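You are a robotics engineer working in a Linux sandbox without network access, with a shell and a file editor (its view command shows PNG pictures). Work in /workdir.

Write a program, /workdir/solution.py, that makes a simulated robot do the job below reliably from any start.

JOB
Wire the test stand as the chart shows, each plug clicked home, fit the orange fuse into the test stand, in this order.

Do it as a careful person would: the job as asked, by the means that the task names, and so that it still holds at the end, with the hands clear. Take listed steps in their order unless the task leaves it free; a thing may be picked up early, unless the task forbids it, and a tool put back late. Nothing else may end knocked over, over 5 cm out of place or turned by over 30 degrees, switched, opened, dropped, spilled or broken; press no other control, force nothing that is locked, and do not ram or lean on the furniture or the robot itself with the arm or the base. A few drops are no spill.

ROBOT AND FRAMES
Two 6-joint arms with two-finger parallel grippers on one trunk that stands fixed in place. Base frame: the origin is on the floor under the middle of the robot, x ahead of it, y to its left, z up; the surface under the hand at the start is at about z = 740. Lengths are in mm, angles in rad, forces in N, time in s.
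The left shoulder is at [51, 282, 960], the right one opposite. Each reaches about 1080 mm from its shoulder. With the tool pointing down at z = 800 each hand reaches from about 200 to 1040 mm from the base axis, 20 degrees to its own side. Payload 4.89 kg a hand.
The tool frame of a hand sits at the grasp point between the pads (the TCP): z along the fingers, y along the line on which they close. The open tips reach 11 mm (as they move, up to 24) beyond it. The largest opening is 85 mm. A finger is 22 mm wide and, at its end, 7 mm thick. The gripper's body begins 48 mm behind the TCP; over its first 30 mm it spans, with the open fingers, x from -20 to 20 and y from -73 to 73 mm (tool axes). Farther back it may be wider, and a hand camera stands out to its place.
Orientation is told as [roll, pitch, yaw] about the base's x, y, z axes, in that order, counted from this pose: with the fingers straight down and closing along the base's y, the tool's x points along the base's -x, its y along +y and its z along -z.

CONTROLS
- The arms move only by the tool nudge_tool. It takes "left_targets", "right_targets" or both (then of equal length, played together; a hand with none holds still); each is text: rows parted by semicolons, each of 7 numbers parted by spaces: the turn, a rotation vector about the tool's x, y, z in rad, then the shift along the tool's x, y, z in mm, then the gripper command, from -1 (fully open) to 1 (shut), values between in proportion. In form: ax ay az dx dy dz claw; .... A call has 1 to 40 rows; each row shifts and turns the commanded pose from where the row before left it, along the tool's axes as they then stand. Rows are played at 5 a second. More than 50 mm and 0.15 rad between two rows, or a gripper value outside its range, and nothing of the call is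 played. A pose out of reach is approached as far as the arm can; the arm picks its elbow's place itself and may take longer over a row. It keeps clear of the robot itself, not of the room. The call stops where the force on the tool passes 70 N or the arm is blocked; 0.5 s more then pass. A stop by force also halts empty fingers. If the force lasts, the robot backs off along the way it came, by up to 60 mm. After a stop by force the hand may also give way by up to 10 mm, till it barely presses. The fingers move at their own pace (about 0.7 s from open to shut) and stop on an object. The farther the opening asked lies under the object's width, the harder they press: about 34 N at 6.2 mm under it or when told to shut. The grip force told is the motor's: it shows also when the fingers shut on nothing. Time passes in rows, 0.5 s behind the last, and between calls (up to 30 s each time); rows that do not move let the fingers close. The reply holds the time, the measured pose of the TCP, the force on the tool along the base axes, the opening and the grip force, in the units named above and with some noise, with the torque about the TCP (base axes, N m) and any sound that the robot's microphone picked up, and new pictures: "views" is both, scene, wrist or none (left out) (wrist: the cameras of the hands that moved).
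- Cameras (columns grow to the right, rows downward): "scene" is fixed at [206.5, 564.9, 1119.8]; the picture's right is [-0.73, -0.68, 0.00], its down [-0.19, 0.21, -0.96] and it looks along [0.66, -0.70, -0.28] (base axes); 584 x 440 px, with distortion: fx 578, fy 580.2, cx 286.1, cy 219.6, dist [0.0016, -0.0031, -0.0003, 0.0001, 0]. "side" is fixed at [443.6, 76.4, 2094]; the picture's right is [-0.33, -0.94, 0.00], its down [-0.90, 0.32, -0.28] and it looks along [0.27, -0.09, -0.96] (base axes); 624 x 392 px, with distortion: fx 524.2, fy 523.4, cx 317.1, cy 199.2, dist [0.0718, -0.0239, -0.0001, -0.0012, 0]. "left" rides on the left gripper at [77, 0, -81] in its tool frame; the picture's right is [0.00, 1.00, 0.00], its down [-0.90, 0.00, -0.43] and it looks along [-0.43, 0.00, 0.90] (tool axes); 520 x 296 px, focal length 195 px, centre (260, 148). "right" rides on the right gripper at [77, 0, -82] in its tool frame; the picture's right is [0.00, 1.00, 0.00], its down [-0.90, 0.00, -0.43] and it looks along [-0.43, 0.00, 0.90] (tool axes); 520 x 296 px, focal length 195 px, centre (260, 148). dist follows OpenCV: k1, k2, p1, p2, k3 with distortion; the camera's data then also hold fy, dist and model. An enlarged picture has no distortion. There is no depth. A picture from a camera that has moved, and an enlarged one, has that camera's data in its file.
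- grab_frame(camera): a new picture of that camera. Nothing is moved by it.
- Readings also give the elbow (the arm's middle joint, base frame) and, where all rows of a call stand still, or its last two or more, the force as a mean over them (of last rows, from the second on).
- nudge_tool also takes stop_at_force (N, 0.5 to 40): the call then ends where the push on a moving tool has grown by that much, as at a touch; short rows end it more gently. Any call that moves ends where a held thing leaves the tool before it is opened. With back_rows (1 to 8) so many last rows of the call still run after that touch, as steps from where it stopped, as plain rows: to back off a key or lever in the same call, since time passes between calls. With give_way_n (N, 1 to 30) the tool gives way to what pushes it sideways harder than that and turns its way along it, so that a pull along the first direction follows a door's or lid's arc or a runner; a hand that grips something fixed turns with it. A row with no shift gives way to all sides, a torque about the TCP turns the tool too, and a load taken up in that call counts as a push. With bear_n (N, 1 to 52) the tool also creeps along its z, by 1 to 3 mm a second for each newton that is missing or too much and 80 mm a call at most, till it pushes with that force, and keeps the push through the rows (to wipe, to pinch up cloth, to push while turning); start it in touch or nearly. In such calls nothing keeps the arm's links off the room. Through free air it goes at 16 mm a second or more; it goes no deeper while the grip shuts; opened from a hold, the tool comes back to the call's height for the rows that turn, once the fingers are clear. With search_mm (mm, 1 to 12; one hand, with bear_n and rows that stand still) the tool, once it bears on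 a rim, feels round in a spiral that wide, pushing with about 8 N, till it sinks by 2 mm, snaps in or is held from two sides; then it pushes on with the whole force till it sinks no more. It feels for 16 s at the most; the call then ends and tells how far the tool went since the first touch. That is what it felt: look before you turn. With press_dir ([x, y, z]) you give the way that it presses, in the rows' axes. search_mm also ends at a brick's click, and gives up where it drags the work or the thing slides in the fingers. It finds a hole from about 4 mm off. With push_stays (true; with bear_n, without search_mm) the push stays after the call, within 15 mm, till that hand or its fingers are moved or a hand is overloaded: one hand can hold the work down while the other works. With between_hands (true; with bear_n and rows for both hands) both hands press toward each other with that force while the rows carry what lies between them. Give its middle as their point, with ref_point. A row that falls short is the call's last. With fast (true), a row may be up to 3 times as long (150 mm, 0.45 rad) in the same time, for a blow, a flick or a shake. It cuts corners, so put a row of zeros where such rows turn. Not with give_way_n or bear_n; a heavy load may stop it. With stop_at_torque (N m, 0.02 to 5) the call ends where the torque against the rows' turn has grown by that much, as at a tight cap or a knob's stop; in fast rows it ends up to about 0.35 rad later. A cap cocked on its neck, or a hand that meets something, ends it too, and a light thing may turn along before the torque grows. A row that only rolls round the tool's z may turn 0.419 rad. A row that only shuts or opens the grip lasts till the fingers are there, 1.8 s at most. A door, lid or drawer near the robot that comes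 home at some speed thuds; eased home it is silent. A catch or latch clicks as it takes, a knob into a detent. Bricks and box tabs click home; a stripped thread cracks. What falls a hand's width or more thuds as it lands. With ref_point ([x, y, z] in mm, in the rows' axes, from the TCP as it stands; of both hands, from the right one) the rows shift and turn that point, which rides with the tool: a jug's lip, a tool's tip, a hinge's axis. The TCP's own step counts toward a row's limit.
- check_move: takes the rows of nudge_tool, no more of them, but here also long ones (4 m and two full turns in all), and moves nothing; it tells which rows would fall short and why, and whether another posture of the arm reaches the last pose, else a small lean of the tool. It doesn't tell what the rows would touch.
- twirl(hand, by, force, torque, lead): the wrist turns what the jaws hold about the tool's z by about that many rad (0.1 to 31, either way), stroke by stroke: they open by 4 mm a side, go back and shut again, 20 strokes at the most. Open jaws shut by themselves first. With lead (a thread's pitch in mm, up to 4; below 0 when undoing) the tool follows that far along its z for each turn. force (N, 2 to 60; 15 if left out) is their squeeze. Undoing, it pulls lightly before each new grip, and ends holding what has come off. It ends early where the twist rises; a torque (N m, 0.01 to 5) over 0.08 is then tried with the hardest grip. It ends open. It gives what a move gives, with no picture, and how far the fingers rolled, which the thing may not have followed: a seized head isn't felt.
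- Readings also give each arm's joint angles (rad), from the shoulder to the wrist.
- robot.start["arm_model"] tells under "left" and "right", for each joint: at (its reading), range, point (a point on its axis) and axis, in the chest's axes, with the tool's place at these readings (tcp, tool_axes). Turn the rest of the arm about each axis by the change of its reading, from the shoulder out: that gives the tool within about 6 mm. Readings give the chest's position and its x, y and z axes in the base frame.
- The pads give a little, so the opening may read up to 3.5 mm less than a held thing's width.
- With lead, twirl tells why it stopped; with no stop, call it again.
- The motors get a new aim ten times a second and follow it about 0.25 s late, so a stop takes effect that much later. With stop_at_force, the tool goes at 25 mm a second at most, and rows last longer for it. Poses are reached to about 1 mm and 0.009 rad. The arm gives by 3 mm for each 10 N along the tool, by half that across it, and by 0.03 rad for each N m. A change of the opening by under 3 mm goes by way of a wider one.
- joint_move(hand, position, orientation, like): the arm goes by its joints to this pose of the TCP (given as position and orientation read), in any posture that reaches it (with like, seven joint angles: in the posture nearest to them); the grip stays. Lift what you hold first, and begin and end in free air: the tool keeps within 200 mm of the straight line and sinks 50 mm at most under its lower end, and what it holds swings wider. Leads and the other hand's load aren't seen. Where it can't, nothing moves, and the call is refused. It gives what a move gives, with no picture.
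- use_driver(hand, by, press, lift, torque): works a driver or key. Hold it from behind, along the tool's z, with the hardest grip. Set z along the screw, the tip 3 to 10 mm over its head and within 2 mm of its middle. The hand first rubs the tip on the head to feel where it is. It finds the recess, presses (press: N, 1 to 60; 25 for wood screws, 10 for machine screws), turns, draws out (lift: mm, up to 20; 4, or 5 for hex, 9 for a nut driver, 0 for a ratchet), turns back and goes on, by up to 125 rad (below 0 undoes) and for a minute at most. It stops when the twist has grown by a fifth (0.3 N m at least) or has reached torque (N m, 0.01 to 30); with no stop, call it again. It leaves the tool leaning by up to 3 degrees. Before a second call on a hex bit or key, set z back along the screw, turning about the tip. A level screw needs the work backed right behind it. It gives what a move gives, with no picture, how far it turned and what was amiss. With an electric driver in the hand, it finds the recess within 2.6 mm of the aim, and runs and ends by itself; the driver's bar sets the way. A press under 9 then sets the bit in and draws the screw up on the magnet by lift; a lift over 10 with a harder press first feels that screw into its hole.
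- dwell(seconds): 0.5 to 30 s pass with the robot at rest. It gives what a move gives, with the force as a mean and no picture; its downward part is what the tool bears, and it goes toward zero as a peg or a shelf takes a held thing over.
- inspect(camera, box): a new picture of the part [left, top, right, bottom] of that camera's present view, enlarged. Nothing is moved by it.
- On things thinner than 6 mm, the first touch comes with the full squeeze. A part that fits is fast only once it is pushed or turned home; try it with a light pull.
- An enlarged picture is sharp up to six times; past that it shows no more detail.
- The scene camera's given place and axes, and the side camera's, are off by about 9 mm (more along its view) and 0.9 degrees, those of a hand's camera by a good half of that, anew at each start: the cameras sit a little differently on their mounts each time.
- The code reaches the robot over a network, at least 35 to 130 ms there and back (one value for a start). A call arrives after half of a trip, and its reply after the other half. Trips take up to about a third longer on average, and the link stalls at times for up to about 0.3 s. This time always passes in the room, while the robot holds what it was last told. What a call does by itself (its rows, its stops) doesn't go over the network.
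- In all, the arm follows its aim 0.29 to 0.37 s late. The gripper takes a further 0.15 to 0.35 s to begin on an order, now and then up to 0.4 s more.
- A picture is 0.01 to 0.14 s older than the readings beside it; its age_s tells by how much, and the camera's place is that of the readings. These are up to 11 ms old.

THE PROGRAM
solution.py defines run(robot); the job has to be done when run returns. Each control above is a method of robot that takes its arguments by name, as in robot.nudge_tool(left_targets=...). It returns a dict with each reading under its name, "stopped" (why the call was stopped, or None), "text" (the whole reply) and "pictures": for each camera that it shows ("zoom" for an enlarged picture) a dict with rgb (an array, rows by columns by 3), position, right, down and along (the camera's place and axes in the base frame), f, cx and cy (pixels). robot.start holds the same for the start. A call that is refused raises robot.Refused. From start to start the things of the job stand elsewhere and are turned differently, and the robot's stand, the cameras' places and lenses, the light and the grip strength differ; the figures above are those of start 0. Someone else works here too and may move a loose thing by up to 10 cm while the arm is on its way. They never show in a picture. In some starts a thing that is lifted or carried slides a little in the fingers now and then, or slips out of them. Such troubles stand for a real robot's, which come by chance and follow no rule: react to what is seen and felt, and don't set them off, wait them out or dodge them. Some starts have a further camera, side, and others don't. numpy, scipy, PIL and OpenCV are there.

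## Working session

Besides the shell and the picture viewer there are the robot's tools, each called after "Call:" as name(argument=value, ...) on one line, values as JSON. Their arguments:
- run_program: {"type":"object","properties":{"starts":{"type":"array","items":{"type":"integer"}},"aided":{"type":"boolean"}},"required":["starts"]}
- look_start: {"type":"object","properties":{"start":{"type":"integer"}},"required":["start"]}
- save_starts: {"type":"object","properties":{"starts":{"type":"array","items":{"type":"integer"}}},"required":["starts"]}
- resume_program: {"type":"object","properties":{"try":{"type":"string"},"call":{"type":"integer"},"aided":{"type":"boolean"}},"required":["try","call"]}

Start 0 reads:
time_s: 0.0
left_position: [614.3, 251.4, 1087.9]
left_orientation: [0.0, 0.0, 0.0]
left_ft_force: [0.3, -0.6, 0.1]
left_moment: [0.01, 0.01, -0.01]
left_opening: 85.0
left_grip_force: 0.1
left_joint angles: [0.061, 0.176, 0.0, 1.518, 1.695, 1.571, 0.063]
left_elbow: [134.4, 410.5, 1376.8]
right_position: [670.6, -319.6, 1078.9]
right_orientation: [0.0, 0.0, 0.0]
right_ft_force: [0.5, -0.1, -1.4]
right_moment: [-0.01, -0.02, 0.01]
right_opening: 85.1
right_grip_force: 0.0
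right_joint angles: [-0.056, 0.274, 0.0, 1.419, 1.693, 1.571, -0.056]
right_elbow: [175.7, -421.3, 1369.2]
chest position: [0.1, -0.2, 960.0]
chest axes: [[1.0, 0.0, 0.0], [0.0, 1.0, 0.0], [0.0, 0.0, 1.0]]
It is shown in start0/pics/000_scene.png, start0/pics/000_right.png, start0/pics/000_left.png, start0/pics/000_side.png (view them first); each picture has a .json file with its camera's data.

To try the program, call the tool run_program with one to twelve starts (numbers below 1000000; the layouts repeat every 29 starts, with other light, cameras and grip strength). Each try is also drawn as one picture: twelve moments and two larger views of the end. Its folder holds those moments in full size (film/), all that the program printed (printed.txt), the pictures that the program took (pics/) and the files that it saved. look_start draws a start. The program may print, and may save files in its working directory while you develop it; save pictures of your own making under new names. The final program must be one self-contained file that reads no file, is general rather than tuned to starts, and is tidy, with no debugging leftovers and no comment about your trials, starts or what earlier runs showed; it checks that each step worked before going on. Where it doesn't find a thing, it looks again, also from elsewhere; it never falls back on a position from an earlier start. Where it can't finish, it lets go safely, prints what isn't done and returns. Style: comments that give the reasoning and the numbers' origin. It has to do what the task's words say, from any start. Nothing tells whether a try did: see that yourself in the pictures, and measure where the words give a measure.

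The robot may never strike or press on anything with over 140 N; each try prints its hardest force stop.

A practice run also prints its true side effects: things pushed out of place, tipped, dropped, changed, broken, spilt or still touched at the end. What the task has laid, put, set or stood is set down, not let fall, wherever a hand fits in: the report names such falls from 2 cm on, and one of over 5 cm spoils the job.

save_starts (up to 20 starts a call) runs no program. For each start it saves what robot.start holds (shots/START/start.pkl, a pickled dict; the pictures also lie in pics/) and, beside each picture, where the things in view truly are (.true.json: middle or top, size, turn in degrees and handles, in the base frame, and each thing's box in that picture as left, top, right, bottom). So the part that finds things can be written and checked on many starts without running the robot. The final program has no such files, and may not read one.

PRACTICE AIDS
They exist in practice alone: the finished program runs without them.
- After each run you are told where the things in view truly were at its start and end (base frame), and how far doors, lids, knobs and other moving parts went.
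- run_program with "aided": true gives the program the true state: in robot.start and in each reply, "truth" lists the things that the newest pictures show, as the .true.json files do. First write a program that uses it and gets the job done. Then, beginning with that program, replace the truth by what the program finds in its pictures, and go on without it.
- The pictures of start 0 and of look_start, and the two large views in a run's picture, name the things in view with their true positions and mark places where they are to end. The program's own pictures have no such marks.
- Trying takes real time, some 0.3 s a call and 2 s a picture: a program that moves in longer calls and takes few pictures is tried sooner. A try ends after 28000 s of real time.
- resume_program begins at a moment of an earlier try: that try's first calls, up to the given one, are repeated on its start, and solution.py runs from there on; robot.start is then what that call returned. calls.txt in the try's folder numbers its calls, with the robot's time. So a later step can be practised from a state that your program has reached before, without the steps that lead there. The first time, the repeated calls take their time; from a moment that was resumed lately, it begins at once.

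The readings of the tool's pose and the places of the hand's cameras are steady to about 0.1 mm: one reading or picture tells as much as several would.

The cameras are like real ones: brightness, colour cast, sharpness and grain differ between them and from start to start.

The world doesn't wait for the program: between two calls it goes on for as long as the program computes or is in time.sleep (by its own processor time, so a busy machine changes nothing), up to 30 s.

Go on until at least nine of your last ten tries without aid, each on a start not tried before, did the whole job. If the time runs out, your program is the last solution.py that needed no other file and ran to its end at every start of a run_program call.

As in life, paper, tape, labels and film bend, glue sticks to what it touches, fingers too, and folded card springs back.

```bash
cd /workdir; ls -laR . | head -50; cat start0/pics/*.json; nproc; free -g
```

```text
.:
total 16
drwxr-xr-x  4 agent agent 4096 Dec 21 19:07 .
drwxr-xr-x 22 root  root  4096 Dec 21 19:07 ..
drwxr-xr-x  2 agent agent 4096 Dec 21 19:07 pics
drwxr-xr-x  3 agent agent 4096 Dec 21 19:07 start0

./pics:
total 8
drwxr-xr-x 2 agent agent 4096 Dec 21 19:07 .
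drwxr-xr-x 4 agent agent 4096 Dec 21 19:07 ..

./start0:
total 12
drwxr-xr-x 3 agent agent 4096 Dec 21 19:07 .
drwxr-xr-x 4 agent agent 4096 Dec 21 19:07 ..
drwxr-xr-x 2 agent agent 4096 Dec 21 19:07 pics

./start0/pics:
total 1036
drwxr-xr-x 2 agent agent   4096 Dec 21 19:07 .
drwxr-xr-x 3 agent agent   4096 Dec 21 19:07 ..
-rw-r--r-- 1 agent agent    195 Jan  1  1970 000_left.json
-rw-r--r-- 1 agent agent 197420 Jan  1  1970 000_left.png
-rw-r--r-- 1 agent agent    196 Jan  1  1970 000_right.json
-rw-r--r-- 1 agent agent 184293 Jan  1  1970 000_right.png
-rw-r--r-- 1 agent agent    274 Jan  1  1970 000_scene.json
-rw-r--r-- 1 agent agent 339532 Jan  1  1970 000_scene.png
-rw-r--r-- 1 agent agent    276 Jan  1  1970 000_side.json
-rw-r--r-- 1 agent agent 308435 Jan  1  1970 000_side.png
{"position": [536.8, 252.2, 1169.6], "right": [0.0007, 1.0, -0.0004], "down": [0.9021, -0.0005, 0.4317], "along": [0.4317, -0.0007, -0.9021], "f": 194.7, "cx": 260.0, "cy": 148.0, "age_s": 0.019}{"position": [593.5, -320.2, 1160.5], "right": [0.0009, 1.0, -0.0001], "down": [0.9022, -0.0008, 0.4313], "along": [0.4313, -0.0004, -0.9022], "f": 194.7, "cx": 260.0, "cy": 148.0, "age_s": 0.044}{"position": [206.5, 564.9, 1119.8], "right": [-0.7297, -0.6838, 0.0], "down": [-0.194, 0.207, -0.9589], "along": [0.6557, -0.6997, -0.2836], "f": 578.0, "cx": 286.1, "cy": 219.6, "fy": 580.2, "dist": [0.0016, -0.0031, -0.0003, 0.0001, 0], "model": "radial", "age_s": 0.032}{"position": [443.6, 76.4, 2094.0], "right": [-0.3323, -0.9432, 0.0], "down": [-0.9042, 0.3186, -0.2843], "along": [0.2681, -0.0945, -0.9587], "f": 524.2, "cx": 317.1, "cy": 199.2, "fy": 523.4, "dist": [0.0718, -0.0239, -0.0001, -0.0012, 0], "model": "radial", "age_s": 0.019}2
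               total        used        free      shared  buff/cache   available
Mem:               3           0           3           0           0           3
Swap:              0           0           0
```

View /workdir/start0/pics/000_scene.png

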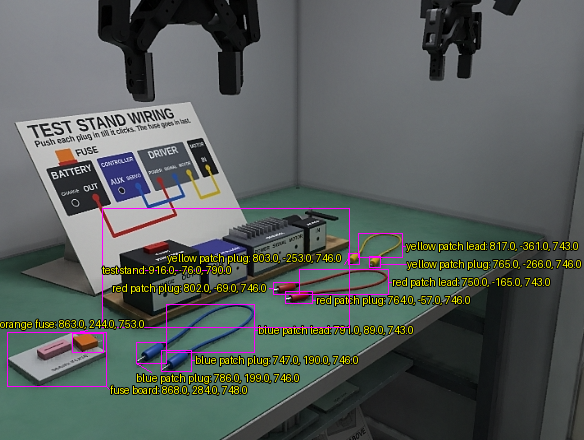

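View /workdir/start0/pics/000_right.png

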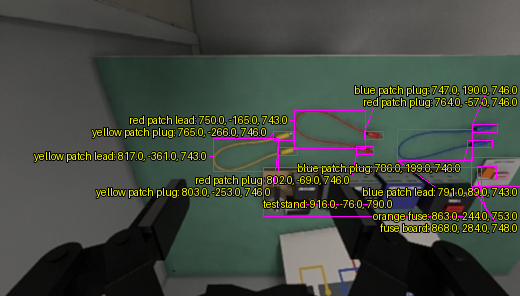

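View /workdir/start0/pics/000_left.png

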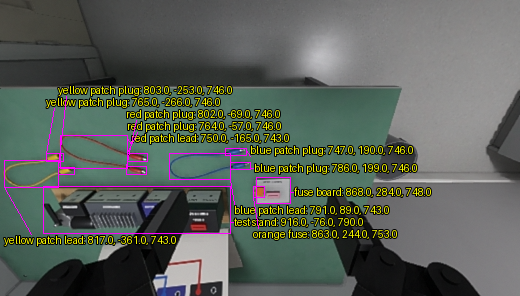

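View /workdir/start0/pics/000_side.png

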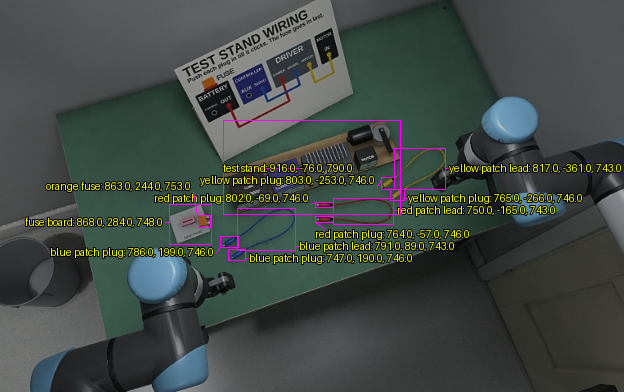

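Call:
save_starts(starts=[0,1,2,3,4,5,6,7,8,9,10,11,12,13,14,15,16,17,18,19])

```text
shots/0: start.pkl, pics/000_scene.true.json, pics/000_right.true.json, pics/000_left.true.json, pics/000_side.true.json
shots/1: start.pkl, pics/000_scene.true.json, pics/000_right.true.json, pics/000_left.true.json, pics/000_side.true.json
shots/2: start.pkl, pics/000_scene.true.json, pics/000_right.true.json, pics/000_left.true.json, pics/000_side.true.json
shots/3: start.pkl, pics/000_scene.true.json, pics/000_right.true.json, pics/000_left.true.json, pics/000_side.true.json
shots/4: start.pkl, pics/000_scene.true.json, pics/000_right.true.json, pics/000_left.true.json, pics/000_side.true.json
shots/5: start.pkl, pics/000_scene.true.json, pics/000_right.true.json, pics/000_left.true.json, pics/000_side.true.json
shots/6: start.pkl, pics/000_scene.true.json, pics/000_right.true.json, pics/000_left.true.json, pics/000_side.true.json
shots/7: start.pkl, pics/000_scene.true.json, pics/000_right.true.json, pics/000_left.true.json, pics/000_side.true.json
shots/8: start.pkl, pics/000_scene.true.json, pics/000_right.true.json, pics/000_left.true.json, pics/000_side.true.json
shots/9: start.pkl, pics/000_scene.true.json, pics/000_right.true.json, pics/000_left.true.json, pics/000_side.true.json
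shots/10: start.pkl, pics/000_scene.true.json, pics/000_right.true.json, pics/000_left.true.json, pics/000_side.true.json
shots/11: start.pkl, pics/000_scene.true.json, pics/000_right.true.json, pics/000_left.true.json, pics/000_side.true.json
shots/12: start.pkl, pics/000_scene.true.json, pics/000_right.true.json, pics/000_left.true.json, pics/000_side.true.json
shots/13: start.pkl, pics/000_scene.true.json, pics/000_right.true.json, pics/000_left.true.json, pics/000_side.true.json
shots/14: start.pkl, pics/000_scene.true.json, pics/000_right.true.json, pics/000_left.true.json, pics/000_side.true.json
shots/15: start.pkl, pics/000_scene.true.json, pics/000_right.true.json, pics/000_left.true.json, pics/000_side.true.json
shots/16: start.pkl, pics/000_scene.true.json, pics/000_right.true.json, pics/000_left.true.json, pics/000_side.true.json
shots/17: start.pkl, pics/000_scene.true.json, pics/000_right.true.json, pics/000_left.true.json, pics/000_side.true.json
shots/18: start.pkl, pics/000_scene.true.json, pics/000_right.true.json, pics/000_left.true.json, pics/000_side.true.json
shots/19: start.pkl, pics/000_scene.true.json, pics/000_right.true.json, pics/000_left.true.json, pics/000_side.true.json
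```

```bash
cd /workdir; ls shots/0 shots/0/pics; cat shots/0/pics/000_scene.true.json; python3 -c "
import pickle,numpy as np
np.set_printoptions(precision=3,suppress=True)
d=pickle.load(open('shots/0/start.pkl','rb'))
for k,v in d.items():
    if k=='pictures':
        for c,p in v.items(): print(c,{a:(b if a!='rgb' else b.shape) for a,b in p.items()})
    else: print(k,repr(v))
"; python3 -V; python3 -c "import cv2,scipy,numpy;print(cv2.__version__,scipy.__version__,numpy.__version__)"; pip list 2>/dev/null
```

```text
shots/0:
pics
start.pkl

shots/0/pics:
000_left.json
000_left.png
000_left.true.json
000_right.json
000_right.png
000_right.true.json
000_scene.json
000_scene.png
000_scene.true.json
000_side.json
000_side.png
000_side.true.json
{"time_s": 0.0, "things": [{"name": "red patch lead", "centre": [750.0, -165.0, 743.0], "corners": [[757.0, -78.0, 746.0], [711.0, -222.0, 742.0], [749.0, -235.0, 742.0], [795.0, -90.0, 746.0]], "top_z": 746.0, "box": [299, 269, 388, 294]}, {"name": "red patch plug", "centre": [764.0, -57.0, 746.0], "size": [13.0, 13.0, 48.0], "yaw": 158.0, "tilt": 90, "foot_top_z": [740.0, 753.0], "box": [285, 291, 312, 303]}, {"name": "red patch plug", "centre": [802.0, -69.0, 746.0], "size": [13.0, 13.0, 48.0], "yaw": -13.0, "tilt": 90, "foot_top_z": [740.0, 753.0], "box": [273, 282, 299, 294]}, {"name": "blue patch lead", "centre": [791.0, 89.0, 743.0], "corners": [[792.0, 176.0, 746.0], [753.0, 167.0, 746.0], [786.0, 21.0, 742.0], [823.0, 28.0, 742.0]], "top_z": 746.0, "box": [166, 304, 254, 352]}, {"name": "blue patch plug", "centre": [747.0, 190.0, 746.0], "size": [13.0, 13.0, 52.0], "yaw": 18.0, "tilt": 90, "foot_top_z": [740.0, 753.0], "box": [161, 350, 191, 371]}, {"name": "blue patch plug", "centre": [786.0, 199.0, 746.0], "size": [13.0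, 13.0, 52.0], "yaw": -169.0, "tilt": 90, "foot_top_z": [740.0, 753.0], "box": [136, 342, 166, 363]}, {"name": "yellow patch lead", "centre": [817.0, -361.0, 743.0], "corners": [[810.0, -274.0, 746.0], [772.0, -286.0, 746.0], [820.0, -430.0, 742.0], [856.0, -416.0, 742.0]], "top_z": 746.0, "box": [358, 233, 402, 257]}, {"name": "yellow patch plug", "centre": [765.0, -266.0, 746.0], "size": [13.0, 13.0, 48.0], "yaw": 180.0, "tilt": 90, "foot_top_z": [740.0, 753.0], "box": [369, 256, 380, 267]}, {"name": "yellow patch plug", "centre": [803.0, -253.0, 746.0], "size": [13.0, 13.0, 48.0], "yaw": -171.0, "tilt": 90, "foot_top_z": [740.0, 753.0], "box": [348, 253, 359, 264]}, {"name": "test stand", "centre": [916.0, -76.0, 790.0], "size": [470.0, 124.0, 100.0], "yaw": -90.0, "tilt": 0, "foot_top_z": [740.0, 840.0], "box": [102, 208, 349, 327]}, {"name": "orange fuse", "centre": [863.0, 244.0, 753.0], "size": [30.0, 10.0, 29.0], "yaw": 174.0, "tilt": 88, "foot_top_z": [747.0, 758.0], "box": [72, 333, 103, 352]}, {"name": "fuse board", "centre": [868.0, 284.0, 748.0], "size": [90.0, 80.0, 17.0], "yaw": -87.0, "tilt": 0, "foot_top_z": [740.0, 757.0], "box": [7, 332, 106, 386]}]}stopped None
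text 'time_s: 0.0\nleft_position: [614.3, 251.4, 1087.9]\nleft_orientation: [0.0, 0.0, 0.0]\nleft_ft_force: [0.3, -0.6, 0.1]\nleft_moment: [0.01, 0.01, -0.01]\nleft_opening: 85.0\nleft_grip_force: 0.1\nleft_joint angles: [0.061, 0.176, 0.0, 1.518, 1.695, 1.571, 0.063]\nleft_elbow: [134.4, 410.5, 1376.8]\nright_position: [670.6, -319.6, 1078.9]\nright_orientation: [0.0, 0.0, 0.0]\nright_ft_force: [0.5, -0.1, -1.4]\nright_moment: [-0.01, -0.02, 0.01]\nright_opening: 85.1\nright_grip_force: 0.0\nright_joint angles: [-0.056, 0.274, 0.0, 1.419, 1.693, 1.571, -0.056]\nright_elbow: [175.7, -421.3, 1369.2]\nchest position: [0.1, -0.2, 960.0]\nchest axes: [[1.0, 0.0, 0.0], [0.0, 1.0, 0.0], [0.0, 0.0, 1.0]]'
time_s 0.0
left_position [614.3, 251.4, 1087.9]
left_orientation [0.0, 0.0, 0.0]
left_ft_force [0.3, -0.6, 0.1]
left_moment [0.01, 0.01, -0.01]
left_opening 85.0
left_grip_force 0.1
left_joint angles [0.061, 0.176, 0.0, 1.518, 1.695, 1.571, 0.063]
left_elbow [134.4, 410.5, 1376.8]
right_position [670.6, -319.6, 1078.9]
right_orientation [0.0, 0.0, 0.0]
right_ft_force [0.5, -0.1, -1.4]
right_moment [-0.01, -0.02, 0.01]
right_opening 85.1
right_grip_force 0.0
right_joint angles [-0.056, 0.274, 0.0, 1.419, 1.693, 1.571, -0.056]
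right_elbow [175.7, -421.3, 1369.2]
chest position [0.1, -0.2, 960.0]
chest axes [[1.0, 0.0, 0.0], [0.0, 1.0, 0.0], [0.0, 0.0, 1.0]]
scene {'position': array([ 206.5,  564.9, 1119.8]), 'right': array([-0.73 , -0.684,  0.   ]), 'down': array([-0.194,  0.207, -0.959]), 'along': array([ 0.656, -0.7  , -0.284]), 'f': 578.0, 'cx': 286.1, 'cy': 219.6, 'fy': 580.2, 'dist': array([ 0.002, -0.003, -0.   ,  0.   ,  0.   ]), 'model': 'radial', 'age_s': 0.032, 'rgb': (440, 584, 3)}
right {'position': array([ 593.5, -320.2, 1160.5]), 'right': array([ 0.001,  1.   , -0.   ]), 'down': array([ 0.902, -0.001,  0.431]), 'along': array([ 0.431, -0.   , -0.902]), 'f': 194.7, 'cx': 260.0, 'cy': 148.0, 'age_s': 0.044, 'rgb': (296, 520, 3)}
left {'position': array([ 536.8,  252.2, 1169.6]), 'right': array([ 0.001,  1.   , -0.   ]), 'down': array([ 0.902, -0.001,  0.432]), 'along': array([ 0.432, -0.001, -0.902]), 'f': 194.7, 'cx': 260.0, 'cy': 148.0, 'age_s': 0.019, 'rgb': (296, 520, 3)}
side {'position': array([ 443.6,   76.4, 2094. ]), 'right': array([-0.332, -0.943,  0.   ]), 'down': array([-0.904,  0.319, -0.284]), 'along': array([ 0.268, -0.095, -0.959]), 'f': 524.2, 'cx': 317.1, 'cy': 199.2, 'fy': 523.4, 'dist': array([ 0.072, -0.024, -0.   , -0.001,  0.   ]), 'model': 'radial', 'age_s': 0.019, 'rgb': (392, 624, 3)}
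arm_model {'left': {'at': [0.06178, 0.1768, 0.0, 1.51774, 1.69471, 1.57045, 0.06196], 'range': [[-2.96706, 2.96706], [-1.65806, 1.95477], [0.0, 0.0], [0.03491, 2.86234], [-1.15192, 4.76475], [-2.96706, 2.96706], [-3.05433, 3.05433]], 'point': [[60.0, 420.0, 0.0], [51.5, 282.3, 0.0], [51.5, 282.3, 0.0], [134.2, 408.4, 418.4], [522.4, 384.4, 370.0], [514.6, 257.6, 370.0], [614.4, 251.4, 270.0]], 'axis': [[0.0, 0.0, -1.0], [0.0618, 0.9981, 0.0], [0.0, 0.0, 0.0], [0.0618, 0.9981, 0.0], [-0.0618, -0.9981, 0.0], [0.9981, -0.0618, 0.0002], [-0.0002, 0.0003, 1.0]], 'slides': [False, False, False, False, False, False, False], 'tcp': [614.4, 251.4, 128.0], 'tool_axes': [[-1.0, -0.0002, -0.0002], [-0.0002, 1.0, -0.0003], [0.0002, -0.0003, -1.0]]}, 'right': {'at': [-0.0555, 0.27437, 0.0, 1.41948, 1.69384, 1.57097, -0.05533], 'range': [[-2.96706, 2.96706], [-1.65806, 1.95477], [0.0, 0.0], [0.03491, 2.86234], [-1.15192, 4.76475], [-2.96706, 2.96706], [-3.05433, 3.05433]], 'point': [[60.0, -420.0, 0.0], [67.6, -282.2, 0.0], [67.6, -282.2, 0.0], [175.4, -419.4, 409.1], [563.8, -440.9, 361.0], [570.8, -314.1, 361.0], [670.7, -319.7, 261.0]], 'axis': [[0.0, 0.0, 1.0], [0.0554, 0.9985, 0.0], [0.0, 0.0, 0.0], [0.0554, 0.9985, 0.0], [-0.0554, -0.9985, 0.0], [-0.9985, 0.0554, 0.0], [0.0, -0.0002, -1.0]], 'slides': [False, False, False, False, False, False, False], 'tcp': [670.7, -319.7, 119.0], 'tool_axes': [[-1.0, 0.0, 0.0], [0.0, 1.0, -0.0002], [0.0, -0.0002, -1.0]]}}
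Python 3.13.15
4.12.0 1.16.1 2.3.5
```

```bash
cd /workdir; cat > mont.py <<'E'
import sys,cv2,numpy as np
def mont(files,out,cols=3,scale=1,labels=None):
    ims=[cv2.imread(f) if isinstance(f,str) else f for f in files]
    ims=[cv2.resize(i,None,fx=scale,fy=scale,interpolation=cv2.INTER_CUBIC) for i in ims]
    h=max(i.shape[0] for i in ims);w=max(i.shape[1] for i in ims)
    rows=(len(ims)+cols-1)//cols
    M=np.zeros((rows*h,cols*w,3),np.uint8)
    for k,i in enumerate(ims):
        M[k//cols*h:k//cols*h+i.shape[0],k%cols*w:k%cols*w+i.shape[1]]=i
        l=labels[k] if labels else (files[k][-28:] if isinstance(files[k],str) else str(k))
        cv2.putText(M,l,(k%cols*w+3,k//cols*h+14),0,.45,(0,255,255),1)
    cv2.imwrite(out,M)
if __name__=='__main__':
    mont(sys.argv[4:],sys.argv[1],int(sys.argv[2]),float(sys.argv[3]))
E
mkdir -p v; python3 mont.py v/a.png 3 1 shots/{0,1,2,3,4,5,6,7,8}/pics/000_scene.png;  python3 mont.py v/b.png 3 1 shots/{9,10,11,12,13,14,15,16,17}/pics/000_scene.png
```

```text
(no output)
```

Call:
save_starts(starts=[20,21,22,23,24,25,26,27,28])

```text
shots/20: start.pkl, pics/000_scene.true.json, pics/000_right.true.json, pics/000_left.true.json, pics/000_side.true.json
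shots/21: start.pkl, pics/000_scene.true.json, pics/000_right.true.json, pics/000_left.true.json, pics/000_side.true.json
shots/22: start.pkl, pics/000_scene.true.json, pics/000_right.true.json, pics/000_left.true.json, pics/000_side.true.json
shots/23: start.pkl, pics/000_scene.true.json, pics/000_right.true.json, pics/000_left.true.json, pics/000_side.true.json
shots/24: start.pkl, pics/000_scene.true.json, pics/000_right.true.json, pics/000_left.true.json, pics/000_side.true.json
shots/25: start.pkl, pics/000_scene.true.json, pics/000_right.true.json, pics/000_left.true.json, pics/000_side.true.json
shots/26: start.pkl, pics/000_scene.true.json, pics/000_right.true.json, pics/000_left.true.json, pics/000_side.true.json
shots/27: start.pkl, pics/000_scene.true.json, pics/000_right.true.json, pics/000_left.true.json, pics/000_side.true.json
shots/28: start.pkl, pics/000_scene.true.json, pics/000_right.true.json, pics/000_left.true.json, pics/000_side.true.json
```

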